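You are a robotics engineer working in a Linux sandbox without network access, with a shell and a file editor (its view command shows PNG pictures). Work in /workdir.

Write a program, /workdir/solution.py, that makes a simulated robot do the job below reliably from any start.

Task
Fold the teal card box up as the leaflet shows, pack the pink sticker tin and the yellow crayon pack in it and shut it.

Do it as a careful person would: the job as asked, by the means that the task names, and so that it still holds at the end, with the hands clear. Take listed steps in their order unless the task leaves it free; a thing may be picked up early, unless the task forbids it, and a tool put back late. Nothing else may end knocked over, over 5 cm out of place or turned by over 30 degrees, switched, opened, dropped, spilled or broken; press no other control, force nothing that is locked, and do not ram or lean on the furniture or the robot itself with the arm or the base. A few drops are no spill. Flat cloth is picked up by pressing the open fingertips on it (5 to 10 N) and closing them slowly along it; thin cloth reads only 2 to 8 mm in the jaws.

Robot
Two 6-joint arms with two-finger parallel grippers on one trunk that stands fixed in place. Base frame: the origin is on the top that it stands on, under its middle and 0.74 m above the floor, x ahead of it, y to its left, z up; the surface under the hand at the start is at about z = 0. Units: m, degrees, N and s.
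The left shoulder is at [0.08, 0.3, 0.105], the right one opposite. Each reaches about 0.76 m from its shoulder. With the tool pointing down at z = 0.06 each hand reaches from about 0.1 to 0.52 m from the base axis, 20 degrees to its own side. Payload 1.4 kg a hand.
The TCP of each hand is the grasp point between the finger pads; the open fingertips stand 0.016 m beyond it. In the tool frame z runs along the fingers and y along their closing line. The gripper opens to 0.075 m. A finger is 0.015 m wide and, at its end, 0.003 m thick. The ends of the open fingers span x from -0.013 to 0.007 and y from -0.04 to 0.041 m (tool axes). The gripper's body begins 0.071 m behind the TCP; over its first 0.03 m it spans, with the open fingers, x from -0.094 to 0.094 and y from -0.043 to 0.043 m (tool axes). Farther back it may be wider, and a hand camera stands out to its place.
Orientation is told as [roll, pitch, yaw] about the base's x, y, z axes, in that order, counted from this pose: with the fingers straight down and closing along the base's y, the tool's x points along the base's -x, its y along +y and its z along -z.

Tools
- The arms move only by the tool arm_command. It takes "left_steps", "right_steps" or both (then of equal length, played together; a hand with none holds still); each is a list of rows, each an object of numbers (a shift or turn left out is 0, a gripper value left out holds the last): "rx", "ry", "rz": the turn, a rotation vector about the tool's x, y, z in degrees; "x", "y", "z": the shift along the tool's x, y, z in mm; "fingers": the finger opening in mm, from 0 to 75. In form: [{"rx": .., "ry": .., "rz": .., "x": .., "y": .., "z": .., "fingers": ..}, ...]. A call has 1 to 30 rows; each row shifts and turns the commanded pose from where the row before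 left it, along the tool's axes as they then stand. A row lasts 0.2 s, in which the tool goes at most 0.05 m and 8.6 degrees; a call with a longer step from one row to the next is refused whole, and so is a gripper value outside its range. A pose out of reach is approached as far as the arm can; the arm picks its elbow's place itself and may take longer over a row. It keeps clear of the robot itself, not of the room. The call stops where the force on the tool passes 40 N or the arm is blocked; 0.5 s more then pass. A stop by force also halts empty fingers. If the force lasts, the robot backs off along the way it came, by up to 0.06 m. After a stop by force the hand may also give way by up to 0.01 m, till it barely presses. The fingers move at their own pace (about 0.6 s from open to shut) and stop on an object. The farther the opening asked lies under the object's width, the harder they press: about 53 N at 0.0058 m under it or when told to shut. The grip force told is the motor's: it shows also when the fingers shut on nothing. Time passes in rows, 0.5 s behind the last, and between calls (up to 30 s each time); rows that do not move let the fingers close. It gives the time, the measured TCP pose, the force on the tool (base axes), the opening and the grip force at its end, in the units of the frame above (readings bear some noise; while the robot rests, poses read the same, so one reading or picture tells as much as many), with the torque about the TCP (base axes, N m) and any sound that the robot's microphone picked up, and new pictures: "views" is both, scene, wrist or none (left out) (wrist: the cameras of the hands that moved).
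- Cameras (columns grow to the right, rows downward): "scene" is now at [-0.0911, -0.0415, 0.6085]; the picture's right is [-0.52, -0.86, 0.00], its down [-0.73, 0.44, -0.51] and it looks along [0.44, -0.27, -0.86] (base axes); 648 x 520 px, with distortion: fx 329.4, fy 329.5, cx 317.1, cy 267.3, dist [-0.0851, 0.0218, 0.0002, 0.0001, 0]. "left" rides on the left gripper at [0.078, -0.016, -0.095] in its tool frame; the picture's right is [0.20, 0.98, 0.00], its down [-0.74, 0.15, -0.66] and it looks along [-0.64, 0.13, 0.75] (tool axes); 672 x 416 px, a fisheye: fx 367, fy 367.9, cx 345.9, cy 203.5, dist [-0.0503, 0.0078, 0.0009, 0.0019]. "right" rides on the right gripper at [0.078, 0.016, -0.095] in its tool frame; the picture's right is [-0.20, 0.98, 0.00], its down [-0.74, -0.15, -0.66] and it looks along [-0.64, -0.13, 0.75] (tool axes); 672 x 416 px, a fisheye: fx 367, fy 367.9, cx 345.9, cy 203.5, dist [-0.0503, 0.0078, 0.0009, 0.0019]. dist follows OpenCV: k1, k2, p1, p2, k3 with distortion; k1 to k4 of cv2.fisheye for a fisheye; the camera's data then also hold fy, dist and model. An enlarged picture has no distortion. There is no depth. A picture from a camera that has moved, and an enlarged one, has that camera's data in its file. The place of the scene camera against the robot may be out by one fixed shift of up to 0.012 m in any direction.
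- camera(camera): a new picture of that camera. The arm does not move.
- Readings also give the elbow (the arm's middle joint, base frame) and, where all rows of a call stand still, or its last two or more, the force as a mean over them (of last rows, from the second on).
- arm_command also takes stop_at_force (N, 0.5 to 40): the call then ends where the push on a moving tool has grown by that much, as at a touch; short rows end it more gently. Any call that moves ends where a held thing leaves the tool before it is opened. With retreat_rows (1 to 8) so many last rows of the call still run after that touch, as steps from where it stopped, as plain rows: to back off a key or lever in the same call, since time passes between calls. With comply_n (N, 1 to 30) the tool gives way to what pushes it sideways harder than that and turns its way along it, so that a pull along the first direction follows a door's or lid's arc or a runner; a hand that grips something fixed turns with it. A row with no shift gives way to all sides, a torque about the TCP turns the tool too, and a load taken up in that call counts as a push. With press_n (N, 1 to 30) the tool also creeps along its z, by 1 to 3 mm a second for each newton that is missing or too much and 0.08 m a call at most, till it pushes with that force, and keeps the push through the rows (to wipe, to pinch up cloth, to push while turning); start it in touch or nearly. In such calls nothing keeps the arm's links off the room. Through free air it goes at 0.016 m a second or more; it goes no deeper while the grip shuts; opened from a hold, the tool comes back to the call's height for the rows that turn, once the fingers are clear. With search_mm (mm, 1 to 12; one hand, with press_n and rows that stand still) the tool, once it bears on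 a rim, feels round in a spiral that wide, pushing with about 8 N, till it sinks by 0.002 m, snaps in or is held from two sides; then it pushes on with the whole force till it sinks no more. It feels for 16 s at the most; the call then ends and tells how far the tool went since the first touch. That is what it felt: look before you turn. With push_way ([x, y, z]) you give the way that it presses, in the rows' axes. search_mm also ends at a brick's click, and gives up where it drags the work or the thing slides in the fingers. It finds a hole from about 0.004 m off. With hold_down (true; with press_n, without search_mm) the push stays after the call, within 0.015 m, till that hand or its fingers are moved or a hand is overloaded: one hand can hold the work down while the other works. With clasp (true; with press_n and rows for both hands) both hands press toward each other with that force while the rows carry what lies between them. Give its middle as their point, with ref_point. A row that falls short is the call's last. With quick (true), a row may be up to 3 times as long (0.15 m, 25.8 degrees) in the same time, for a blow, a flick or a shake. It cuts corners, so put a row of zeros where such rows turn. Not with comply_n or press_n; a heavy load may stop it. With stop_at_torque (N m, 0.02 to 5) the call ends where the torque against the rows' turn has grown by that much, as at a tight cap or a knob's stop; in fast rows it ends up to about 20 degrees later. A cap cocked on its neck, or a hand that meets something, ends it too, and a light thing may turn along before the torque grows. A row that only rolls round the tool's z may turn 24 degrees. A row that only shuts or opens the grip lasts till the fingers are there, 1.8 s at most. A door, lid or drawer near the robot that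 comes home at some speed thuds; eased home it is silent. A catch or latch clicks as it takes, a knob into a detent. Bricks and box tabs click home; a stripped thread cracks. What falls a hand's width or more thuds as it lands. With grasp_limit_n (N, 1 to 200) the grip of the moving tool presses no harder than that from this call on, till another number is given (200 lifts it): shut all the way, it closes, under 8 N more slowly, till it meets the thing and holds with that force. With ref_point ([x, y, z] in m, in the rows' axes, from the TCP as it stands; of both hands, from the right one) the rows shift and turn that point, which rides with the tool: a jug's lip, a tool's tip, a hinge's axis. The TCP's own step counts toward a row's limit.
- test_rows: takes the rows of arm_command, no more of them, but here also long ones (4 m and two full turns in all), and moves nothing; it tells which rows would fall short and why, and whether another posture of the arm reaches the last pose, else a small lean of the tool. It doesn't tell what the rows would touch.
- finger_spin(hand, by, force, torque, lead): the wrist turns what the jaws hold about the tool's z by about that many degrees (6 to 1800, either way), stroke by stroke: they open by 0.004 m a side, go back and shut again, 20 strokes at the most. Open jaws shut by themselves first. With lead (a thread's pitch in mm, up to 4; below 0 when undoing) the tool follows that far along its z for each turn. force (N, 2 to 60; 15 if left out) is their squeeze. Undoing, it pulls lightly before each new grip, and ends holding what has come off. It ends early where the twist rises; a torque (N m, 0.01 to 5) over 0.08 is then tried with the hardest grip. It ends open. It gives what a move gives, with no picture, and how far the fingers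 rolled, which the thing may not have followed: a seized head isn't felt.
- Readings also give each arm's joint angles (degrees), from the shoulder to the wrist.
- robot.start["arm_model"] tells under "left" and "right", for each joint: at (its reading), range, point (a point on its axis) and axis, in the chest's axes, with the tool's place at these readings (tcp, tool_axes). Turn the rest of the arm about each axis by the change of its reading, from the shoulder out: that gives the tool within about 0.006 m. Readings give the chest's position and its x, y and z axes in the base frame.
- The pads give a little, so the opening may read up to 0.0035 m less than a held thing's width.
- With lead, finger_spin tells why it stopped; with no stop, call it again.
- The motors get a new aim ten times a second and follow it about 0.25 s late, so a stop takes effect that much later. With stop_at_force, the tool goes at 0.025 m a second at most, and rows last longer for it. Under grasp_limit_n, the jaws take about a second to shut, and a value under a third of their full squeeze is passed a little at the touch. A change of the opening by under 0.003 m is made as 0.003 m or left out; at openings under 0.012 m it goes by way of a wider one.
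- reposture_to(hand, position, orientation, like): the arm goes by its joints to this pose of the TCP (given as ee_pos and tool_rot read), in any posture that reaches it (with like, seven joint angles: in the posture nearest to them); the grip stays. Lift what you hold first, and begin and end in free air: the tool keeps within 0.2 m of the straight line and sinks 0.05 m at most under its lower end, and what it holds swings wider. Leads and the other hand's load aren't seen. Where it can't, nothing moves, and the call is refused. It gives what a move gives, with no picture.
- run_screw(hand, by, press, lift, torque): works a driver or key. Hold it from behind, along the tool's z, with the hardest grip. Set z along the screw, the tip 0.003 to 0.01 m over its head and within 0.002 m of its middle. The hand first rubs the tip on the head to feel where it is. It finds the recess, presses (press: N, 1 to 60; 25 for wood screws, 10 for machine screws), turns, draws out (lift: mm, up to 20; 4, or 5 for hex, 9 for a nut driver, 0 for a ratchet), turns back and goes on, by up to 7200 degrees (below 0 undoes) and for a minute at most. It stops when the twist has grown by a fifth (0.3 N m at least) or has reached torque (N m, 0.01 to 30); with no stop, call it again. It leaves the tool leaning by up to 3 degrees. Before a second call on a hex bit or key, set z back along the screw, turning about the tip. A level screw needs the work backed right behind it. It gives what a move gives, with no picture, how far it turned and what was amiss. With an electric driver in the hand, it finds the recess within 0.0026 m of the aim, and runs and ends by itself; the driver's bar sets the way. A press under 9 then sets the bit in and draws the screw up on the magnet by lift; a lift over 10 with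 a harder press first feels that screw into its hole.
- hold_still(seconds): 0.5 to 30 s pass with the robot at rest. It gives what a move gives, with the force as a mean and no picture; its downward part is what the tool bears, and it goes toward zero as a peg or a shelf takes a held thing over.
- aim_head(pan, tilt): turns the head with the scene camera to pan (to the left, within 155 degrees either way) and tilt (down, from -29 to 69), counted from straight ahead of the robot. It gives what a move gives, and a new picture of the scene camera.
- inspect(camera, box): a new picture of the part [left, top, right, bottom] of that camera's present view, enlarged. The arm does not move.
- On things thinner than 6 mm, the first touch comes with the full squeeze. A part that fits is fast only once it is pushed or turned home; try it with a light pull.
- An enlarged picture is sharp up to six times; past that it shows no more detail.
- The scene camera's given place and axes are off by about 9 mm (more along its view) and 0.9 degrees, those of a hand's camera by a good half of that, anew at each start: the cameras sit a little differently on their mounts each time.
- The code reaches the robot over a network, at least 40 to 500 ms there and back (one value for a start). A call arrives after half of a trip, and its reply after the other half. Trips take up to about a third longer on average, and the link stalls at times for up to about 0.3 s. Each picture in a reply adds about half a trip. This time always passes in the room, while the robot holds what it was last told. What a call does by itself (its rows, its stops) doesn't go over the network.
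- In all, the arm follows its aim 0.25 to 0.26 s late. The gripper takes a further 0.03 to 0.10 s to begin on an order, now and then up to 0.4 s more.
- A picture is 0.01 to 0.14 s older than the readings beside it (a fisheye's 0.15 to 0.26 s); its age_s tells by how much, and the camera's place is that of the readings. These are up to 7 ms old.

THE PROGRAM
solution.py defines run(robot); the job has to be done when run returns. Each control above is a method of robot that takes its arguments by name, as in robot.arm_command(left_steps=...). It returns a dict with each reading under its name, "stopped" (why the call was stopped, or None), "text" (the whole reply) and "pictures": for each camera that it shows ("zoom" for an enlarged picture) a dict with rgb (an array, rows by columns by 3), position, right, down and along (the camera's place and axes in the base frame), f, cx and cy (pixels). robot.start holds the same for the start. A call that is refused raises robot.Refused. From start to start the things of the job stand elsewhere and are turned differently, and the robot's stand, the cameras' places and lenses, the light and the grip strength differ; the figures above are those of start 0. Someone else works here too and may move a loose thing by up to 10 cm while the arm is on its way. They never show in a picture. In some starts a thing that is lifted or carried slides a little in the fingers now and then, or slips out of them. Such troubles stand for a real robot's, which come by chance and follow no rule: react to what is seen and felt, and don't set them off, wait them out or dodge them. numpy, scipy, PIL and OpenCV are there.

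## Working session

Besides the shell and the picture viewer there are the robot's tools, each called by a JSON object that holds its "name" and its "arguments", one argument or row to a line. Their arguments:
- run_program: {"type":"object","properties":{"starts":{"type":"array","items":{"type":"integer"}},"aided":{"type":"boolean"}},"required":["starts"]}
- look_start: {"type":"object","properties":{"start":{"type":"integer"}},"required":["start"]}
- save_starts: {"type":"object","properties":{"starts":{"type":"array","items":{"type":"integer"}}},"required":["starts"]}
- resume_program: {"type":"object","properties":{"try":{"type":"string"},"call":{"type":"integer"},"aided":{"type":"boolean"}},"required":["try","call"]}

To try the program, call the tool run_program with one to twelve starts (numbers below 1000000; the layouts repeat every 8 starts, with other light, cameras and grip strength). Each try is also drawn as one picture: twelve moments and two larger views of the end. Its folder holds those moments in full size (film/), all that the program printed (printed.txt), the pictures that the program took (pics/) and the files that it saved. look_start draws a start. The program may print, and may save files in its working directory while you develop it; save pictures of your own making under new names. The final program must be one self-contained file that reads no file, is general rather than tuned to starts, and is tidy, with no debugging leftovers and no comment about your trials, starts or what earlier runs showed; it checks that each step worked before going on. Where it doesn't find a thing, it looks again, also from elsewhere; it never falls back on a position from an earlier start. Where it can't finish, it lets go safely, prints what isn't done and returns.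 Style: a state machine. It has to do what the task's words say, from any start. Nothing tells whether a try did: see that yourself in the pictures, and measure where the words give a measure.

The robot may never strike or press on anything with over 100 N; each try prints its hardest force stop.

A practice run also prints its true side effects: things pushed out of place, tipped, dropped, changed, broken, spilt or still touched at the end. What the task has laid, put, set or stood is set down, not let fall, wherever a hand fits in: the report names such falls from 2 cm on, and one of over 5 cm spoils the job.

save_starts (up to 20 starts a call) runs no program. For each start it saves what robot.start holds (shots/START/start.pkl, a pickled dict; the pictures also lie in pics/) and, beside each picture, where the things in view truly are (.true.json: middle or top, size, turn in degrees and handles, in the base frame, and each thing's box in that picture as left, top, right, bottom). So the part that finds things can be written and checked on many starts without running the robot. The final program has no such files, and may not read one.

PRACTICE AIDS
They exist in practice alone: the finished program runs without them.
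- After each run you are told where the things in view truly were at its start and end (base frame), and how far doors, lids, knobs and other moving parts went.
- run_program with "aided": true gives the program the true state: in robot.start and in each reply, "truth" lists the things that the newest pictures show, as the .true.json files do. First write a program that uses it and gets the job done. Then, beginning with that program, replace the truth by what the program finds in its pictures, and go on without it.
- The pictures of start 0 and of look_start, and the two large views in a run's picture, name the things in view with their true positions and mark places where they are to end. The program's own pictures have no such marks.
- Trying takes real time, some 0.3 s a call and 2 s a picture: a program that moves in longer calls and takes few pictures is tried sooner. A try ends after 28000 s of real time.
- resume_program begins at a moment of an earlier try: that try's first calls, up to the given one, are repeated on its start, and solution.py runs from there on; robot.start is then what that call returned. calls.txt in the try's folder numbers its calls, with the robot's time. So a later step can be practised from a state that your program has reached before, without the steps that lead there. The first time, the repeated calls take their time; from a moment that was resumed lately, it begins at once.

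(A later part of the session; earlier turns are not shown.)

```bash
cd /workdir && wc -l src/*.py dev/truth.py && cat src/a_geom.py
```

```text
  352 src/a_geom.py
  143 src/b_rig.py
  517 src/c_sight.py
  165 src/d_plan.py
  263 src/e_strokes.py
  288 src/f_job.py
  107 dev/truth.py
 1835 total
import contextlib
import functools
import itertools
import math
import re

import cv2
import numpy as np
from scipy.spatial import ConvexHull, cKDTree
from scipy.spatial.transform import Rotation

HANDS = ("left", "right")
OTHER = {"left": "right", "right": "left"}


# ---------------------------------------------------------------- frames (4 x 4, mm, degrees)

def shift(x=0.0, y=0.0, z=0.0):
    frame = np.eye(4)
    frame[:3, 3] = x, y, z
    return frame


def spin(axis, angle):
    i, j = {"x": (1, 2), "y": (2, 0), "z": (0, 1)}[axis]
    c, s = math.cos(math.radians(angle)), math.sin(math.radians(angle))
    frame = np.eye(4)
    frame[i, i], frame[i, j], frame[j, i], frame[j, j] = c, -s, s, c
    return frame


def twist(vector):
    """Frame from a rotation vector and a shift."""
    frame = shift(*vector[3:6])
    frame[:3, :3] = cv2.Rodrigues(np.radians(vector[:3]))[0]
    return frame


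def untwist(frame):
    return np.r_[Rotation.from_matrix(frame[:3, :3]).as_rotvec(degrees=True), frame[:3, 3]]


def inverse(frame):
    out = np.eye(4)
    out[:3, :3] = frame[:3, :3].T
    out[:3, 3] = -out[:3, :3] @ frame[:3, 3]
    return out


def carry(frame, points):
    return np.asarray(points, float) @ frame[:3, :3].T + frame[:3, 3]


def planar(x, y, yaw):
    return shift(x, y) @ spin("z", yaw)


def unplanar(frame):
    return np.array([frame[0, 3], frame[1, 3], math.degrees(math.atan2(frame[1, 0], frame[0, 0]))])


def between(a, b, step, turn):
    """Poses from a (left out) to b, at most step mm and turn degrees apart."""
    change = untwist(inverse(a) @ b)
    count = math.ceil(max(np.linalg.norm(change[3:]) / step, np.linalg.norm(change[:3]) / turn, 0.5) - 1e-6)
    return [a @ twist(change * (i + 1) / count) for i in range(count)]


def unit(vector):
    return vector / (np.linalg.norm(vector, axis=-1, keepdims=True) + 1e-12)


def dot(a, b):
    return (a * b).sum(-1)


def cross(a, b):
    return a[..., [1, 2, 0]] * b[..., [2, 0, 1]] - a[..., [2, 0, 1]] * b[..., [1, 2, 0]]


# ---------------------------------------------------------------- the arms

FOOT = {"left": np.array([60.0, 300.0, 0.0]), "right": np.array([60.0, -300.0, 0.0])}
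SHOULDER_OUT, SHOULDER_UP = 20.0, 105.0
UPPER_ARM, FOREARM, WRIST_LINK, ELBOW_BEND = 264.0, 252.2, 73.9, math.radians(13.76)
WRIST_IN_TOOL = np.array([-44.1, 0.0, -166.5])
JOINT_RANGE = np.array([[-148, 148], [-88, 118], [29, 175], [-88, 88], [-88, 88], [-118, 118]], float)
UP = np.array([0.0, 0.0, 1.0])
DOWN = np.diag([-1.0, 1.0, -1.0, 1.0])
TIP = 16.0
WIDE = 75.0


def arm_plane(azimuth):
    c, s = np.cos(azimuth), np.sin(azimuth)
    return np.stack([c, s, 0 * c], -1), np.stack([-s, c, 0 * c], -1)


def joints_for(hand, pose):
    """Joint angles for one tool pose or a stack of them."""
    x, z = pose[..., :3, 0], pose[..., :3, 2]
    wrist = pose[..., :3, 3] + pose[..., :3, :3] @ WRIST_IN_TOOL - FOOT[hand]
    azimuth = np.arctan2(wrist[..., 1], wrist[..., 0])
    out, side = arm_plane(azimuth)
    pitch = np.arctan2(dot(z, out), z[..., 2]) % (2 * np.pi)
    normal = out * np.cos(pitch)[..., None] - UP * np.sin(pitch)[..., None]
    reach = dot(wrist, out) - SHOULDER_OUT - WRIST_LINK * np.sin(pitch)
    height = wrist[..., 2] - SHOULDER_UP - WRIST_LINK * np.cos(pitch)
    elbow = np.arccos(np.clip((reach ** 2 + height ** 2 - UPPER_ARM ** 2 - FOREARM ** 2) / (2 * UPPER_ARM * FOREARM), -1, 1))
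    shoulder = np.arctan2(reach, height) - np.arctan2(FOREARM * np.sin(elbow), UPPER_ARM + FOREARM * np.cos(elbow))
    return np.degrees(np.stack([azimuth, shoulder, elbow + ELBOW_BEND, pitch - shoulder - elbow - ELBOW_BEND,
                                np.arcsin(np.clip(dot(z, side), -1, 1)),
                                np.arctan2(dot(x, cross(z, normal)), dot(x, normal))], -1))


def chain(hand, joints):
    """Tool pose, and for upper arm, forearm and wrist link the root, the direction and the inward normal."""
    q = np.radians(joints)[..., None]
    out, side = arm_plane(q[..., 0, 0])
    q2, q3, q4, q5, q6 = (q[..., i, :] for i in range(1, 6))
    root, links = FOOT[hand] + out * SHOULDER_OUT + UP * SHOULDER_UP, []
    for length, angle in (UPPER_ARM, q2), (FOREARM, q2 + q3 - ELBOW_BEND), (WRIST_LINK, q2 + q3 + q4):
        along, normal = out * np.sin(angle) + UP * np.cos(angle), out * np.cos(angle) - UP * np.sin(angle)
        links.append(np.stack([root, along, normal], -2))
        root = root + length * along
    z = along * np.cos(q5) + side * np.sin(q5)
    x = normal * np.cos(q6) + cross(z, normal) * np.sin(q6)
    pose = np.zeros(z.shape[:-1] + (4, 4))
    pose[..., :3, :3] = np.stack([x, cross(z, x), z], -1)
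    pose[..., :3, 3] = root - pose[..., :3, :3] @ WRIST_IN_TOOL
    pose[..., 3, 3] = 1.0
    return pose, links


def pose_at(hand, joints):
    return chain(hand, joints)[0]


def joint_room(joints):
    return np.minimum(joints - JOINT_RANGE[:, 0], JOINT_RANGE[:, 1] - joints).min(-1)


# Balls that cover the robot, the radius last: x, y from the pad, z for a finger; x, y, z for the left hand; along and inward for a link.
FINGER_BALLS = np.array([[0, 2, 11, 5], [-2, 3, 2, 7], [-6, 4, -9, 9], [-18, 5, -14, 8], [-6, 8, -27, 12], [-30, 8, -30, 12],
                         [-8, 13, -48, 15], [-35, 13, -50, 15], [-60, 13, -54, 13]], float)
HAND_BALLS = np.array([[x, y, -78, 17] for x in (-80, -44, -8) for y in (-30, 0, 30)]
                      + [[-44, 0, -105, 32], [-44, 0, -135, 32], [15, -5, -95, 12], [48, -10, -100, 12], [85, -17, -104, 22]], float)
LINK_BALLS = [np.array([[0, 0, 42], [55, 0, 42], [110, 0, 38], [165, 0, 38], [215, 0, 40], [264, 0, 48]], float),
              np.array([[40, -45, 40], [95, -40, 36], [150, -30, 34], [200, -18, 34], [252, 0, 38]], float),
              np.array([[37, -25, 36], [74, 0, 36], [74, -45, 34]], float)]
FINGER_COUNT = 2 * len(FINGER_BALLS)
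HAND_COUNT = FINGER_COUNT + len(HAND_BALLS)
BALL_RADII = np.concatenate([FINGER_BALLS[:, 3], FINGER_BALLS[:, 3], HAND_BALLS[:, 3], *(link[:, 2] for link in LINK_BALLS)])


def hand_balls(poses, gap, camera_side):
    finger = FINGER_BALLS[:, :3] + [0, gap / 2, 0]
    local = np.vstack([finger, finger * [1, -1, 1], HAND_BALLS[:, :3] * np.where(HAND_BALLS[:, :1] > 0, [1, camera_side, 1], 1)])
    return local @ poses[..., :3, :3].swapaxes(-1, -2) + poses[..., None, :3, 3]


def balls(hand, joints, gap):
    """Centres of the balls that cover an arm, for a stack of joint angles."""
    pose, links = chain(hand, joints)
    return np.concatenate([hand_balls(pose, gap, 1 if hand == "left" else -1)]
                          + [link[:, :1] + cover[:, :2] @ link[:, 1:] for link, cover in zip(links, LINK_BALLS)], 1)


def fingertip(frame, flip, offset=0.0):
    """Tool pose with the fingers along the frame's -z, closing along its y, their middle offset along y from its origin."""
    return frame @ shift(0, offset, TIP) @ spin("z", 0 if flip > 0 else 180) @ DOWN


# ---------------------------------------------------------------- the box

# Each panel has a frame on its crease: x along the crease, y out over the panel, z off its inner face.
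# name: (parent, crease middle x, y, direction, outline)
def mirrored(half):
    return half + [(-x, y) for x, y in half[::-1]]


def ear(way):
    return [(way * x, y) for x, y in [(-25.6, 0), (-25.6, 60.4), (17.5, 60.4), (27.7, 40.5), (27.7, 0)]]


def wing(way):
    return [(way * x, y) for x, y in [(-71, 0), (-68.9, 9.5), (-61.9, 19.6), (-50.6, 29.7), (-34.8, 39.8), (-15.4, 49.4),
                                      (49.9, 49.4), (69.4, 0)]]


SIDE = mirrored([(79.5, 0), (79.5, 58.2)])
PANELS = {
    "base": (None, 0, 0, 0, mirrored([(91.5, -81.5), (91.5, 81.5)])),
    "right side": ("base", 91.5, 0, -90, SIDE),
    "left side": ("base", -91.5, 0, 90, SIDE),
    "right front ear": ("right side", 77.9, 28.7, -90, ear(-1)),
    "right back ear": ("right side", -77.9, 28.7, 90, ear(1)),
    "left front ear": ("left side", -77.9, 28.7, 90, ear(1)),
    "left back ear": ("left side", 77.9, 28.7, -90, ear(-1)),
    "front wall": ("base", 0, -81.4, 180, mirrored([(93.3, 0), (93.3, 58)])),
    "wall top": ("front wall", 0, 58, 0, mirrored([(88.7, 0), (88.7, 6.8)])),
    "inner wall": ("wall top", 0, 6.8, 0, mirrored([(88.8, 0), (86, 56.5), (68, 56.5), (66.4, 59.5), (34.6, 59.5), (32.6, 56.5)])),
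    "back wall": ("base", 0, 81.6, 0, mirrored([(92, 0), (92, 58.2)])),
    "lid": ("back wall", 0, 58.2, 0, mirrored([(87.9, 0), (87.9, 153.2)])),
    "right lid wing": ("lid", 87.9, 77, -90, wing(-1)),
    "left lid wing": ("lid", -87.9, 77, 90, wing(1)),
    "lid flap": ("lid", 0, 153.2, 0, mirrored([(82.5, 0), (70.8, 49.6)])),
}
CARD = 3.0
HOME = np.eye(4)
CREASE = {name: shift(x, y) @ spin("z", way) for name, (_, x, y, way, _) in PANELS.items()}
OUTLINE = {name: np.array(panel[4], float) for name, panel in PANELS.items()}
EDGE = {name: outline[:, 1].max() for name, outline in OUTLINE.items()} | {"inner wall": 56.5}


class Box:
    """Where the box lies and how far each crease is folded."""

    def __init__(self, place, folds=None):
        self.place = place
        self.folds = dict.fromkeys(PANELS, 0.0) | (folds or {})

    def changed(self, place=None, folds=None):
        return Box(self.place if place is None else place, self.folds | (folds or {}))

    def frames(self):
        frames = {None: self.place @ shift(z=CARD / 2)}
        for name, panel in PANELS.items():
            frames[name] = frames[panel[0]] @ CREASE[name] @ spin("x", self.folds[name])
        del frames[None]
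        return frames

    def crease(self, name):
        """The panel's frame as it would be with its own crease flat."""
        return self.frames()[name] @ spin("x", -self.folds[name])

    def edge_height(self, name):
        return carry(self.frames()[name], [0, EDGE[name], -CARD / 2])[2]

    def corners(self):
        return {name: carry(frame, np.c_[OUTLINE[name], np.zeros(len(OUTLINE[name]))]) for name, frame in self.frames().items()}

    def blocks(self, skip=()):
        """The panels that stand up from the table, as (frame, half sizes)."""
        out, corners = [], self.corners()
        for name, frame in self.frames().items():
            if name not in skip and corners[name][:, 2].max() > 6:
                low, high = OUTLINE[name].min(0), OUTLINE[name].max(0)
                out.append((frame @ shift(*(low + high) / 2), np.r_[(high - low) / 2, CARD / 2]))
        return out


# ---------------------------------------------------------------- keeping clear

MAST_ROOM, MAST_LEAN = 42.0, 0.1
FOOT_PLATE = np.array([48.0, 112.0, 48.0])
IS_LINK = np.arange(len(BALL_RADII)) >= HAND_COUNT
GUARDED_RADII = BALL_RADII + np.r_[np.zeros(len(BALL_RADII) - 2), 4, 9]
ARM_ROOM = (GUARDED_RADII[:, None] + GUARDED_RADII + np.where(IS_LINK[:, None] | IS_LINK, 20.0, 6.0)).astype(np.float32)


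def arms_apart(mine, theirs):
    """Least distance between each of a stack of one arm's covers and one cover of the other arm."""
    square = dot(mine, mine)[..., None] + dot(theirs, theirs)[:, None] - 2 * mine @ theirs.transpose(0, 2, 1)
    return (np.sqrt(np.maximum(square, 0)) - ARM_ROOM).min((1, 2, 3))


class Room:
    """What an arm keeps clear of: blocks (frame, half sizes), the table, the robot's body and the other arm."""

    def __init__(self, blocks, offsets, other=None):
        self.blocks, self.offsets, self.other = blocks, offsets, other
        self.frames = np.array([inverse(frame)[:3] for frame, _ in blocks]).reshape(-1, 3, 4)
        self.halves = np.array([half for _, half in blocks]).reshape(-1, 3)

    def including(self, blocks, other=None):
        return Room(self.blocks + blocks, self.offsets, other)

    def distance(self, points):
        if not len(self.frames):
            return np.full(points.shape[:-1], np.inf)
        local = (points @ self.frames[:, :, :3].reshape(-1, 3).T).reshape(*points.shape[:-1], -1, 3) + self.frames[:, :, 3]
        outside = np.abs(local) - self.halves
        return (np.linalg.norm(np.maximum(outside, 0), axis=-1) + np.minimum(outside.max(-1), 0)).min(-1)

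    def covers(self, hand, joints, gap):
        """For each row of joint angles, the arm's balls as they lie and as the robot, which guards itself, reads them."""
        joints = np.atleast_2d(joints)
        return np.stack([balls(hand, joints, gap), balls(hand, joints - self.offsets[hand], gap)], 1)

    def joint_room(self, hand, joints):
        return np.minimum(joint_room(joints) + 1, joint_room(joints - self.offsets[hand]))

    def clearance(self, hand, joints, gap, touching=False):
        """Least distance for each row of joint angles; with touching, the fingers may meet the table."""
        covers = self.covers(hand, joints, gap)
        true, read = covers[:, 0], covers[:, 1]
        height = true[..., 2] + np.where(np.arange(len(BALL_RADII)) < FINGER_COUNT, 100.0 * touching, 0.0)
        mast = np.hypot(read[..., 0] + MAST_LEAN * read[..., 2], read[..., 1]) - MAST_ROOM
        distance = np.minimum(np.minimum(height, mast), self.distance(true))
        grip = read[:, :HAND_COUNT]
        own = np.linalg.norm(grip[:, :, None] - read[:, None, HAND_COUNT:HAND_COUNT + 5], axis=-1).min(-1) - 66
        foot = np.linalg.norm(np.maximum(np.abs(grip - FOOT[hand]) - FOOT_PLATE, 0), axis=-1)
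        distance[:, :HAND_COUNT] = np.minimum(distance[:, :HAND_COUNT], np.minimum(own, foot))
        least = np.minimum((distance - BALL_RADII).min(1), 4 * self.joint_room(hand, joints))
        return least if self.other is None else np.minimum(least, arms_apart(covers, self.other))


def joint_line(a, b, step=2.5):
    return np.linspace(a, b, int(np.abs((b - a) * [1.3, 1.3, 1, 0.7, 0.7, 0.5]).max() / step) + 2)


def find_way(room, hand, start, goal, gap, want=14.0):
    """Joint angles that lead from start to goal clear of the room, or None."""
    ends = np.array([start, goal])
    at_ends = np.minimum(room.clearance(hand, ends, gap) - 1.5, want)

    def free(a, b):
        line = joint_line(a, b)
        away = np.abs(line[:, None] - ends).max(-1)
        return (room.clearance(hand, line, gap) >= np.minimum(want, (at_ends + 0.8 * np.maximum(away - 2, 0)).min(1))).all()

    def shortened(way):
        out, i = [way[0]], 0
        while i < len(way) - 1:
            i = next((j for j in range(len(way) - 1, i + 1, -1) if free(way[i], way[j])), i + 1)
            out.append(way[i])
        return out

    if free(start, goal):
        return [start, goal]
    for rise in (40, 80, 140):
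        lifted = np.clip(joints_for(hand, shift(z=rise) @ pose_at(hand, ends)), JOINT_RANGE[:, 0] + 7, JOINT_RANGE[:, 1] - 7)
        way = [start, *lifted, goal]
        if all(free(a, b) for a, b in zip(way, way[1:])):
            return shortened(way)
    chance = np.random.default_rng(0)
    trees = [[[start]], [[goal]]]
    low = np.maximum(ends.min(0) - [35, 45, 45, 60, 50, 40], JOINT_RANGE[:, 0] + 4)
    high = np.minimum(ends.max(0) + [35, 15, 30, 30, 50, 40], JOINT_RANGE[:, 1] - 4)
    for turn in range(1500):
        mine, theirs = trees[turn % 2], trees[1 - turn % 2]
        target = chance.uniform(low, high)
        branch = min(mine, key=lambda way: np.linalg.norm(way[-1] - target))
        target = branch[-1] + unit(target - branch[-1]) * chance.uniform(8, 45)
        if free(branch[-1], target):
            mine.append(branch + [target])
            nearest = min(theirs, key=lambda way: np.linalg.norm(way[-1] - target))
            if free(target, nearest[-1]):
                way = mine[-1] + nearest[::-1]
                return shortened(way if turn % 2 == 0 else way[::-1])
    return None
```

```bash
cd /workdir && cat src/b_rig.py
```

```text
# ---------------------------------------------------------------- driving the arms

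class Hitch(Exception):
    """A step did not go as planned."""


class Stuck(Exception):
    """The job can't be finished."""


ROW_KEYS = ("rx", "ry", "rz", "x", "y", "z")


class Arm:
    """One arm. Poses are true ones: the offsets found for its joints stand between them and the readings."""

    def __init__(self, rig, hand):
        self.rig, self.hand = rig, hand
        self.offsets = rig.offsets[hand]
        self.command = self.reading()
        self.command_known = False

    def other(self):
        return self.rig.arms[OTHER[self.hand]]

    def reading(self):
        reply = self.rig.reply
        pose = shift(*np.array(reply[self.hand + "_ee_pos"]) * 1000)
        pose[:3, :3] = Rotation.from_euler("xyz", reply[self.hand + "_tool_rot"], degrees=True).as_matrix() @ DOWN[:3, :3]
        return pose

    def joints(self):
        return joints_for(self.hand, self.reading()) + self.offsets

    def pose(self):
        return pose_at(self.hand, self.joints())

    def aim(self):
        return pose_at(self.hand, joints_for(self.hand, self.command) + self.offsets)

    def gap(self):
        return self.rig.reply[self.hand + "_finger_gap"] * 1000

    def torque(self):
        return np.array(self.rig.reply[self.hand + "_ft_torque"])

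    def play(self, poses, gaps=None, push=-UP, **options):
        """Go through the poses, a row for each. Card that slides out from between the fingers is no reason to stop."""
        gaps = [gaps] * len(poses) if np.ndim(gaps) == 0 else gaps
        ahead = list(zip(pose_at(self.hand, joints_for(self.hand, np.array(poses)) - self.offsets), gaps))
        while ahead:
            steps, last = [], self.command
            for pose, gap in ahead:
                steps += [(step, gap) for step in between(last, pose, 48, 8.4)]
                last = pose
            rows = [dict(zip(ROW_KEYS, map(float, untwist(inverse(start) @ step))))
                    | ({} if gap is None else {"fingers": float(np.clip(gap, 0, WIDE))})
                    for start, (step, gap) in zip([self.command] + [step for step, _ in steps], steps[:30])]
            if "press_n" in options:
                options["push_way"] = [float(v) for v in push @ self.command[:3, :3]]
            reply = self.rig.ask("arm_command", **{self.hand + "_steps": rows}, **options)
            trouble = reply["stopped"] or next((value for key, value in reply.items() if "out of reach" in key), None)
            if trouble:
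                self.command, self.command_known = self.reading(), False
                slid = re.search(r"row (\d+).*left the tool", trouble)
                if not slid:
                    raise Hitch(f"{self.hand} arm: {trouble}")
                P(trouble)
                ahead = steps[int(slid[1]):]
                continue
            self.command, ahead = steps[len(rows) - 1][0].copy(), steps[len(rows):]
            if "press_n" in options:
                self.command[:3, 3] += push * ((self.reading() - self.command)[:3, 3] @ push)
                self.command_known = False
        return self.rig.reply

    def move(self, poses, gap=None, step=20.0, turn=5.0, **options):
        """Go through the poses along straight lines."""
        starts = [self.aim(), *poses]
        self.play([pose for a, b in zip(starts, poses) for pose in between(a, b, step, turn)], gap, **options)

    def stay(self, rows, gap=None, **options):
        return self.play([self.aim()] * rows, gap, **options)

    def within_reach(self, pose):
        joints = np.clip(joints_for(self.hand, pose) - self.offsets, JOINT_RANGE[:, 0] + 1.5, JOINT_RANGE[:, 1] - 1.5)
        return pose_at(self.hand, joints + self.offsets)

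    def rise(self, height, gap=None, step=12.0):
        self.play([self.within_reach(pose) for pose in between(self.aim(), shift(z=height) @ self.aim(), step, 5)], gap)

    def back_off(self, distance):
        """Draw the fingers out along themselves."""
        self.play([self.within_reach(pose) for pose in between(self.aim(), self.aim() @ shift(z=-distance), 15, 5)])

    def resync(self):
        """Pressing moves the commanded pose by an untold amount; in free air, set it anew."""
        if self.command_known:
            return
        pose = self.reading()
        turn = Rotation.from_matrix(pose[:3, :3] @ DOWN[:3, :3]).as_euler("xyz", degrees=True)
        try:
            self.rig.ask("reposture_to", hand=self.hand, position=[float(v) for v in pose[:3, 3] / 1000],
                         orientation=[float(v) for v in turn], like=self.rig.reply[self.hand + "_joint angles"])
            self.command, self.command_known = pose, True
        except Hitch as hitch:
            P(hitch)
            self.command[2, 3] = pose[2, 3]

    def travel(self, goal, room, gap=None, **options):
        """Go to a pose or to joint angles by a way that is clear."""
        self.resync()
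        goal = joints_for(self.hand, goal) if goal.ndim == 2 else goal
        start = joints_for(self.hand, self.aim())
        if np.abs(goal - start).max() < 1.5 and gap is None:
            return
        other = self.other()
        room = room.including([], room.covers(other.hand, other.joints(), other.gap())[0])
        way = find_way(room, self.hand, start, goal, max(self.gap(), gap or 0))
        if way is None:
            raise Hitch(f"no clear way for the {self.hand} arm")
        self.play(pose_at(self.hand, np.vstack([joint_line(a, b, 5.0)[1:] for a, b in zip(way, way[1:])])), gap, **options)


class Rig:
    """The robot, its newest readings and its two arms."""

    def __init__(self, robot):
        self.robot, self.reply, self.clicks = robot, robot.start, 0
        self.offsets = {hand: np.zeros(6) for hand in HANDS}
        self.arms = {hand: Arm(self, hand) for hand in HANDS}

    def ask(self, control, **arguments):
        try:
            reply = getattr(self.robot, control)(**arguments)
        except self.robot.Refused as refusal:
            raise Hitch(f"{control} refused: {refusal}") from refusal
        if "left_ee_pos" in reply:
            self.reply = reply
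        self.clicks += str(reply.get("heard")).count("click")
        return reply
```

```bash
cd /workdir && cat src/d_plan.py src/e_strokes.py
```

```text
# ---------------------------------------------------------------- choosing how to do a stroke

GOOD_ENOUGH, WORKABLE = 6.0, -12.0
FLIPS = (1, -1)


def worth(clearance):
    return np.interp(clearance, [-100, 0, 6, 20], [-500, -40, 8, 20])


def holds_at(spots, height=CARD, yaws=range(0, 360, 30)):
    """Ways to press shut fingertips on the spots (x, y, cost)."""
    slants = ((14, 0, 0), (0, 0, 1.5), (27, 0, 2.5), (14, 16, 2), (14, -16, 2))
    return [(cost + extra, fingertip(shift(x, y, height) @ spin("z", yaw) @ spin("x", lean) @ spin("y", -tilt), 1))
            for x, y, cost in spots for yaw in yaws for tilt, lean, extra in slants]


def grips_on(box, walls, places=(-40, 0, 40)):
    """Ways to take one of these standing walls between the pads, from above."""
    frames = box.changed(HOME).frames()
    return [(abs(x) * 0.04 + abs(tilt) * 0.15, fingertip(frames[wall] @ shift(x, 32, 0) @ spin("x", -90) @ spin("y", tilt), flip))
            for wall in walls for x in places for tilt in (-25, -12, 0, 12, 25) for flip in FLIPS]


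class Hold:
    """A way for the second hand to help. gap: its opening; touched: panels it may meet; span: how many of the
    working hand's last key poses it is there for."""
    gap, touched, span = 0.0, (), None

    def __init__(self, options):
        self.costs, self.poses = map(np.array, zip(*options))

    def weed(self, blocks, working):
        """Drop the options that are in the way of the box or of the working hand, wherever the box lies."""
        holding = hand_balls(self.poses, self.gap, 0)
        clear = (Room(blocks, None).distance(holding) - BALL_RADII[:HAND_COUNT]).min(1)
        apart = np.linalg.norm(holding[:, FINGER_COUNT:, None] - working, axis=-1).min((1, 2))
        kept = np.argsort(self.costs - worth(clear) - 0.1 * np.minimum(apart, 130))[:260]
        self.costs, self.poses = self.costs[kept], self.poses[kept]


class Press(Hold):
    """Hold the box with shut fingertips pressed on its flat parts."""

    def __init__(self, spots, force=18):
        super().__init__(holds_at(spots))
        self.force = force

    def take(self, job, arm, pose):
        arm.travel(shift(z=30) @ pose, job.room(), 0)
        job.register(arm, needed=False)
        arm.move([shift(z=25) @ pose, shift(z=5) @ pose])
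        arm.stay(7, press_n=self.force, hold_down=True)
        show(arm, "hold")

    def leave(self, arm):
        arm.rise(25, step=8)


class Clamp(Hold):
    """Hold the box by a side wall, upright, so that the front wall comes to a stop against it."""
    gap, touched = 30.0, ("right side", "left side")

    def __init__(self, box):
        super().__init__(grips_on(box.changed(folds=dict.fromkeys(self.touched, 92)), self.touched, (-45, -20, 0, 20, 45)))

    def take(self, job, arm, pose):
        arm.travel(pose @ shift(z=-45), job.room(), 40)
        job.register(arm)
        arm.move([pose @ shift(z=-40), shift(z=2) @ pose])
        arm.stay(3, 0, grasp_limit_n=200)
        if arm.gap() > 8:
            raise Hitch("the side is not between the pads")
        arm.stay(5, press_n=12, hold_down=True)
        show(arm, "hold")

    def leave(self, arm):
        arm.stay(2, self.gap)
        arm.back_off(50)


class Seat(Hold):
    """Press on the top of the double front wall, which drives its tabs into their slots."""
    touched, span = ("front wall", "wall top", "inner wall"), 1

    def __init__(self):
        super().__init__(holds_at([(x, -76, abs(x) * 0.01) for x in (-75, -50, 50, 75)], 83, (60, 90, 120, 240, 270, 300)))

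    def take(self, job, arm, pose):
        arm.travel(pose, job.room(), 0)
        arm.move([shift(z=-15) @ pose])

    @staticmethod
    def push(arm, force):
        arm.stay(9, press_n=force, hold_down=True)
        show(arm, "pressed")

    def leave(self, arm):
        arm.rise(30, step=8)


class Stroke:
    """Work on the box by one hand, while the other may help. Poses are in the box's frame.

    ways: (cost, key poses, settings); gap: the fingers' opening; touched: panels that the working hand may meet;
    holds: what the other hand does, in turn; folds: the creases' angles at the stroke's far end.
    """

    def __init__(self, box, ways, gap, touched, holds=(), folds=None):
        self.box, self.gap, self.touched, self.holds, self.folds = box, gap, touched, holds, folds
        ways = sorted(ways, key=lambda way: way[0])
        self.costs, self.poses = np.array([way[0] for way in ways]), np.array([way[1] for way in ways])
        self.settings = [way[2] for way in ways]
        for hold in holds:
            working = hand_balls(self.poses[:2], gap, 0)[:, :, FINGER_COUNT:-3].mean(0).reshape(-1, 3)
            hold.weed(self.in_the_way(hold, box.changed(HOME)), working)

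    def in_the_way(self, hold, box):
        return box.blocks(hold.touched) + box.changed(folds=self.folds).blocks(set(PANELS) - set(self.touched) | set(hold.touched))

    @staticmethod
    def ranked(room, hand, poses, costs, gap, most):
        """Clearances, indices and joint angles of the reachable ones among the pose lists, the best first."""
        joints = joints_for(hand, poses)
        chosen = np.flatnonzero(room.joint_room(hand, joints).min(1) > 0.5)[:most]
        if not len(chosen):
            return [], [], []
        clear = room.clearance(hand, joints[chosen].reshape(-1, 6), gap, True).reshape(len(chosen), -1).min(1)
        order = np.argsort(costs[chosen] - worth(clear))
        return clear[order], chosen[order], joints[chosen[order]]

    def best(self, place, around, least=-np.inf):
        """(score, working hand, settings, the other hand's poses) with the box at that place; no hand if none beats least."""
        box, best = self.box.changed(place), (least, None, None, None)
        room = around.including(box.blocks(self.touched))
        for hand in HANDS:
            helps = None
            for clear, index, joints in list(zip(*self.ranked(room, hand, place @ self.poses, self.costs, self.gap, 100)))[:24]:
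                cost, poses = self.costs[index], []
                if worth(clear) - cost <= best[0]:
                    break
                if helps is None:
                    helps = [self.helps(hold, OTHER[hand], box, around) for hold in self.holds]
                if None in helps:
                    break
                working = room.covers(hand, joints[::-1], self.gap).astype(np.float32)
                for hold, (clears, chosen, covers) in zip(self.holds, helps):
                    clears, costs = np.minimum(clears, clear), cost + hold.costs[chosen]
                    for cover in working[:hold.span]:
                        hopeful = worth(clears) - costs > best[0]
                        if hopeful.any():
                            clears[hopeful] = np.minimum(clears[hopeful], arms_apart(covers[hopeful], cover))
                    pick = (worth(clears) - costs).argmax()
                    clear, cost, poses = clears[pick], costs[pick], poses + [place @ hold.poses[chosen[pick]]]
                if worth(clear) - cost > best[0]:
                    best = (worth(clear) - cost, hand, self.settings[index], poses)
        return best

    def helps(self, hold, hand, box, around):
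        """Clearances, indices and covers of the hold's options that this hand can reach, or None."""
        room = around.including(self.in_the_way(hold, box))
        clear, chosen, joints = self.ranked(room, hand, (box.place @ hold.poses)[:, None], hold.costs, hold.gap, 130)
        return (clear, chosen, room.covers(hand, joints[:, 0], hold.gap).astype(np.float32)) if len(chosen) else None


# ---------------------------------------------------------------- the strokes

def sprung(angle):
    """Where a crease comes to rest after it was bent this far."""
    return 0.58 * (angle - 15.5)


class LiftEdge(Stroke):
    """Pinch a flat panel between its edge and a fingertip behind its crease, and roll it up a little."""
    DIP, ROLL, PUSH = -3.0, 33.0, 26

    def __init__(self, box, name, places):
        self.name, self.depth, self.behind = name, EDGE[name], 4.0 if name == "inner wall" else 8.0
        self.crease = box.changed(HOME).crease(name)
        self.opening = min(WIDE, self.depth + 17)
        super().__init__(box, [(abs(x - np.mean(places)) * 0.04 + abs(tilt) * 0.4,
                                [self.pose(x, tilt, flip, lean) for lean in (self.DIP, self.ROLL)], (x, tilt, flip))
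                               for x in places for tilt in (0, -10, 10) for flip in FLIPS], self.opening, family(name))

    def pose(self, x, tilt, flip, lean):
        return fingertip(self.crease @ shift(x, -self.behind, CARD / 2) @ spin("x", lean) @ spin("y", tilt), flip, self.opening / 2)

    def level(self, arm, axis):
        """Lean the pressed hand until its load has just passed to the finger on the card, the other still by the table."""
        def lean(angle):
            pivot = shift(*carry(arm.aim(), [0, 0, TIP]))
            arm.play([pivot @ twist(np.r_[axis * angle, 0, 0, 0]) @ inverse(pivot) @ arm.aim()] * 3, press_n=self.PUSH)

        def on_card():
            return arm.torque() @ axis < -0.25

        for step, wanted in (-1.5, False), (1.0, True):
            for _ in range(9):
                if on_card() == wanted:
                    break
                lean(step)

    def do(self, job, arm, settings, holds):
        landing, pivot = job.box.place @ self.pose(*settings, self.DIP), job.box.place @ self.crease
        arm.travel(shift(z=35) @ landing, job.room(), self.opening)
        job.register(arm)
        arm.move([shift(z=20) @ landing, shift(z=5) @ landing])
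        arm.stay(7, press_n=self.PUSH)
        self.level(arm, pivot[:3, 0])
        arm.stay(4, 0, press_n=self.PUSH, grasp_limit_n=14)
        show(arm, "pinch", job.box.place @ self.crease)
        pivot[:3, 3] = carry(arm.aim(), [0, -settings[-1] * arm.gap() / 2, TIP])
        arm.play([shift(z=5 * part) @ pivot @ spin("x", part * (self.ROLL - self.DIP)) @ inverse(pivot) @ arm.aim()
                  for part in np.linspace(0, 1, 10)[1:]])
        show(arm, "roll", job.box.place @ self.crease)
        arm.stay(2, WIDE, grasp_limit_n=200)
        arm.rise(35)


class FoldOver(Stroke):
    """Hook a pad under a panel's raised edge and lay the panel over, farther than it is to stay, since it springs back.

    shape: for the panel and those that rise with it, the creases' angles at a few stations of the stroke.
    """

    def __init__(self, box, name, places, shape, force, spots, touched=()):
        self.name, self.home, self.depth, self.force = name, box.changed(HOME), EDGE[name], force
        self.root = self.home.changed(folds=dict.fromkeys(shape, 0)).frames()[name]
        stations = np.array([[box.folds[panel], *angles] for panel, angles in shape.items()])
        self.angles = np.linspace(stations[:, 0].sum(), stations[:, -1].sum(), 21)
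        folds = [{panel: np.interp(angle, stations.sum(0), row) for panel, row in zip(shape, stations)} for angle in self.angles]
        self.frames = [inverse(self.root) @ self.home.changed(folds=fold).frames()[name] for fold in folds]
        self.under = min(13.0, carry(self.frames[0], [0, self.depth, 0])[2])
        ways = [(abs(x - np.mean(places)) * 0.03 + abs(tilt) * 0.15 + (30 + lean) * 0.45,
                 [self.pose(x, lean, tilt, flip, i) for i in range(0, 21, 5)], (x, lean, tilt, flip))
                for x in places for lean in (-30, -22, -15) for tilt in (-25, -12, 0, 12, 25) for flip in FLIPS]
        super().__init__(box, ways, 36.0, (*shape, *touched), [Press(spots)], folds[15])

    def pad(self, x, lean, i, bite=0.0):
        """Where the outer fingertip is aimed at the stroke's i-th step.

        The edge sticks to the pad, so the hand has to take it over the top of its arc: it aims a little high, and in by bite.
        """
        angle = self.angles[i]
        aim = bite * np.array([0, -np.interp(angle, [90, 130], [1, 0]), np.interp(angle + -lean, [40, 70, 100, 120], [0, 0.4, 0.4, 0])])
        if angle < 90 + lean:
            return carry(self.frames[i], [x, self.depth, -CARD / 2]) + carry(spin("x", lean), aim - self.under * UP)
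        return carry(self.frames[i], [x, self.depth - 13, -CARD / 2]) + carry(spin("x", lean), aim)

    def pose(self, x, lean, tilt, flip, i, bite=0.0):
        lean = np.interp(self.angles[i], [85, 155], [lean, min(lean / 2, -8)])
        return fingertip(self.root @ shift(*self.pad(x, lean, i, bite)) @ spin("x", lean) @ spin("y", tilt), flip, -18.0)

    def do(self, job, arm, settings, holds):
        place, root = job.box.place, job.box.place @ self.root
        landing = np.array([settings[0], carry(self.frames[0], [0, self.depth + 8, 0])[1], -CARD / 2])
        start = shift(*root[:3, :3] @ (landing - self.pad(*settings[:2], 0))) @ place @ self.pose(*settings, 0)
        arm.travel(shift(z=30) @ start, job.room(), self.gap)
        self.holds[0].take(job, arm.other(), holds[0])
        job.register(arm)
        arm.move([shift(z=20) @ start, shift(z=6) @ start])
        arm.stay(6, press_n=4)
        P("   error", round((arm.pose() - start)[2, 3], 1))
        level = shift(z=np.clip((arm.pose() - start)[2, 3], -8, 8) + 2)
        place, start = level @ place, level @ start
        arm.move([shift(*root[:3, 1] * -reach) @ start for reach in (10, 19)] + [place @ self.pose(*settings, i, 8) for i in range(21)])
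        show(arm, "over", root)
        if self.force:
            arm.stay(10, press_n=self.force)
            show(arm, "press", root)
        arm.move([place @ self.pose(*settings, i) for i in range(20, 0, -1) if self.angles[i] > 50])
        arm.rise(35)


class RollInnerWall(Stroke):
    """Lead the inner wall over the ears with one finger while the other backs the front wall, and squeeze it home.

    The front wall is kept short of upright: past that it would lever the ears in under the inner wall.
    """
    CHAIN = ("front wall", "wall top", "inner wall")
    # The three creases' angles, the inner fingertip's distance from the last of them, and the hand's lean.
    FREE = ((58, 2, 14, 32, 20), (76, 3, 15, 41, 20), (91, 8, 18, 46, 20), (92, 18, 25, 46, 20), (93, 30, 33, 46, 20),
            (93, 40, 44, 47, 20), (92, 45, 53, 48, 18))
    BACKED = ((90, 50, 62, 49, 14), (90, 54, 70, 49, 9), (90, 58, 80, 48, 4), (90, 64, 88, 46, 0))

    def __init__(self, box):
        self.home = box.changed(HOME)
        ways = [(abs(x) * 0.05 + abs(tilt) * 0.2, [pose for pose, _ in self.path(x, tilt, flip)[2::3]], (x, tilt, flip))
                for x in (-45, -20, 0, 20, 45) for tilt in (-24, -12, 0, 12, 24) for flip in FLIPS]
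        super().__init__(box, ways, 50.0, (*self.CHAIN, "left front ear", "right front ear"), [Clamp(box), Seat()],
                         dict(zip(self.CHAIN, (90, 40, 40))))

    def path(self, x, tilt, flip):
        """The hand's poses and openings."""
        stations = [(carry(self.home.frames()["inner wall"], [0, 34, -42]), 20, 40)]
        for station in self.FREE + self.BACKED:
            *angles, reach, lean = station
            if station in self.FREE:
                angles[1:] = np.maximum(angles[1:], [self.home.folds[name] for name in self.CHAIN[1:]])
            tip = carry(self.home.changed(folds=dict(zip(self.CHAIN, angles))).frames()["inner wall"], [0, reach, -CARD / 2])
            tip[1] -= np.interp(sum(angles), [120, 190], [3, 0])
            wall, closing = self.home.changed(folds={"front wall": angles[0]}).frames()["front wall"], spin("x", lean)[:3, 1]
            gap = (carry(inverse(wall), tip)[2] + CARD / 2) / (closing @ wall[:3, 2]) if station in self.BACKED else WIDE
            stations.append((tip, lean, gap))
        return [(fingertip(shift(x, *tip[1:]) @ spin("x", lean) @ spin("y", tilt), flip, -gap / 2), gap) for tip, lean, gap in stations]

    def do(self, job, arm, settings, holds):
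        path = [(job.box.place @ pose, gap) for pose, gap in self.path(*settings)]
        arm.travel(shift(z=35) @ path[0][0], job.room(), path[0][1])
        self.holds[0].take(job, arm.other(), holds[0])
        job.register(arm)
        arm.move([shift(z=30) @ path[0][0], path[0][0]])
        poses, gaps = [], []
        for (a, gap_a), (b, gap_b) in zip(path, path[1:]):
            steps = between(a, b, 6, 4)
            poses += steps
            gaps += list(np.linspace(gap_a, gap_b, len(steps) + 1)[1:])
        SLOW[0] = 6; arm.play(poses, gaps); SLOW[0] = 0
        show(arm, "down")
        arm.play([shift(*job.box.place[:3, 1] * (5 - path[-1][1] / 2)) @ arm.aim()] * 6, 0, grasp_limit_n=40)
        show(arm, "squeezed")
        clamp, seat, other = *self.holds, arm.other()
        clamp.leave(other)
        job.box, clicks = job.box.changed(folds=dict.fromkeys(self.CHAIN, 90)), job.rig.clicks
        seat.take(job, other, holds[1])
        for _ in range(3):
            seat.push(other, 20)
            if arm.gap() > 12:
                raise Hitch("the inner wall has not gone down")
            arm.stay(2, 0, grasp_limit_n=8)
            for _ in range(2):
                if job.rig.clicks == clicks:
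                    seat.push(other, 30)
            if job.rig.clicks > clicks:
                break
            seat.push(other, 6)
            arm.stay(3, 0, grasp_limit_n=200)
        arm.stay(2, 30, grasp_limit_n=200)
        seat.push(other, 30)
        arm.back_off(60)


class TurnEar(Stroke):
    """Take an ear between the pads and turn it about its crease until it nearly meets its side wall."""
    SIDE_AT = 87.0

    def __init__(self, box, name, far, spots):
        self.name, self.side, self.home, self.far = name, PANELS[name][0], box.changed(HOME), far
        self.up = np.sign(self.home.frames()[name][2, 0])
        ways = [(abs(tilt - 12) * 0.2, [self.pose(tilt, flip, angle) for angle in np.linspace(box.folds[name], far, 6)], (tilt, flip))
                for tilt in (-12, -6, 0, 6, 12, 18, 25) for flip in FLIPS]
        super().__init__(box, ways, 10.0, (name, self.side), [Press(spots, 12)], {name: 90})

    def pose(self, tilt, flip, angle):
        """Tilt leans the hand out toward the ear's end. An ear that is bent back stands askew between the open fingers."""
        side = np.interp(angle - self.home.folds[self.name], [0, 40], [self.home.folds[self.side], self.SIDE_AT])
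        ear = self.home.changed(folds={self.name: angle, self.side: side}).frames()[self.name]
        return fingertip(ear @ shift(6 * self.up, 42, 0) @ spin("x", max(-angle, 0)) @ spin("y", 90 * self.up) @ spin("z", 90) @ spin("y", tilt), flip)

    def do(self, job, arm, settings, holds):
        place, first = job.box.place, max(self.home.folds[self.name], 0)
        start = place @ self.pose(*settings, self.home.folds[self.name])
        arm.travel(start @ shift(z=-40), job.room(), 40)
        self.holds[0].take(job, arm.other(), holds[0])
        job.register(arm)
        arm.move([start @ shift(z=-35), start, start, place @ self.pose(*settings, first)])
        arm.stay(3, 0, grasp_limit_n=200)
        show(arm, "gripped")
        if arm.gap() > 8:
            raise Hitch("the ear is not between the pads")
        arm.play([place @ self.pose(*settings, angle) for angle in np.linspace(first, self.far, int((self.far - first) / 7))])
        show(arm, "round")
        arm.play([place @ self.pose(*settings, angle) for angle in np.linspace(self.far, sprung(self.far), 11)])
        show(arm, "back")
        arm.stay(2, 24)
        arm.back_off(40)


def glide(start, goal, count):
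    """Places of the box on the way from start to goal, both included."""
    x, y, _ = unplanar(start)
    change = np.r_[goal[:2, 3] - start[:2, 3], unplanar(inverse(start) @ goal)[2]]
    return [planar(*(np.r_[x, y, unplanar(start)[2]] + part * change)) for part in np.linspace(0, 1, count)]


class Drag(Stroke):
    """Slide the flat card with fingertips pressed on its base."""
    TRAIL = 11.0

    def __init__(self, box, goal):
        self.goal = goal
        moves = inverse(box.place) @ np.array(glide(box.place, goal, 3))
        super().__init__(box, [(cost, moves @ pose, pose) for cost, pose in holds_at([(0, 0, 0), (0, 55, 0), (55, 0, 1), (55, 55, 1), (0, -50, 1)])],
                         0.0, ())

    def do(self, job, arm, pose, holds):
        start = job.box.place @ pose
        arm.travel(shift(z=30) @ start, job.room(), 0)
        arm.move([shift(z=4) @ start])
        arm.stay(6, press_n=6)
        way = (self.goal - job.box.place)[:3, 3]
        arm.move([shift(*(way + unit(way) * self.TRAIL)) @ arm.aim()], step=8, press_n=6)
        arm.move([shift(*(25 * UP - unit(way) * self.TRAIL)) @ arm.aim()], step=8)


class Carry(Stroke):
    """Slide and turn the box, held by a wall that stands."""

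    def __init__(self, box, goal, walls):
        self.goal = goal
        moves = inverse(box.place) @ np.array(glide(box.place, goal, 5))
        super().__init__(box, [(cost, [shift(z=35) @ grip, *(moves @ grip), shift(z=35) @ moves[-1] @ grip], grip)
                               for cost, grip in grips_on(box, walls)], 36.0, tuple(PANELS))

    def do(self, job, arm, grip, holds):
        start = job.box.place @ grip
        arm.travel(start @ shift(z=-45), job.room(), self.gap)
        job.register(arm)
        arm.move([start @ shift(z=-40), start])
        arm.stay(3, 0, grasp_limit_n=20)
        show(arm, "gripped")
        if arm.gap() > 8:
            raise Hitch("the wall is not between the pads")
        arm.move([shift(z=1.5) @ place @ grip for place in glide(job.box.place, self.goal, 7)], step=12, turn=4)
        arm.stay(2, self.gap, grasp_limit_n=200)
        arm.back_off(45)
```

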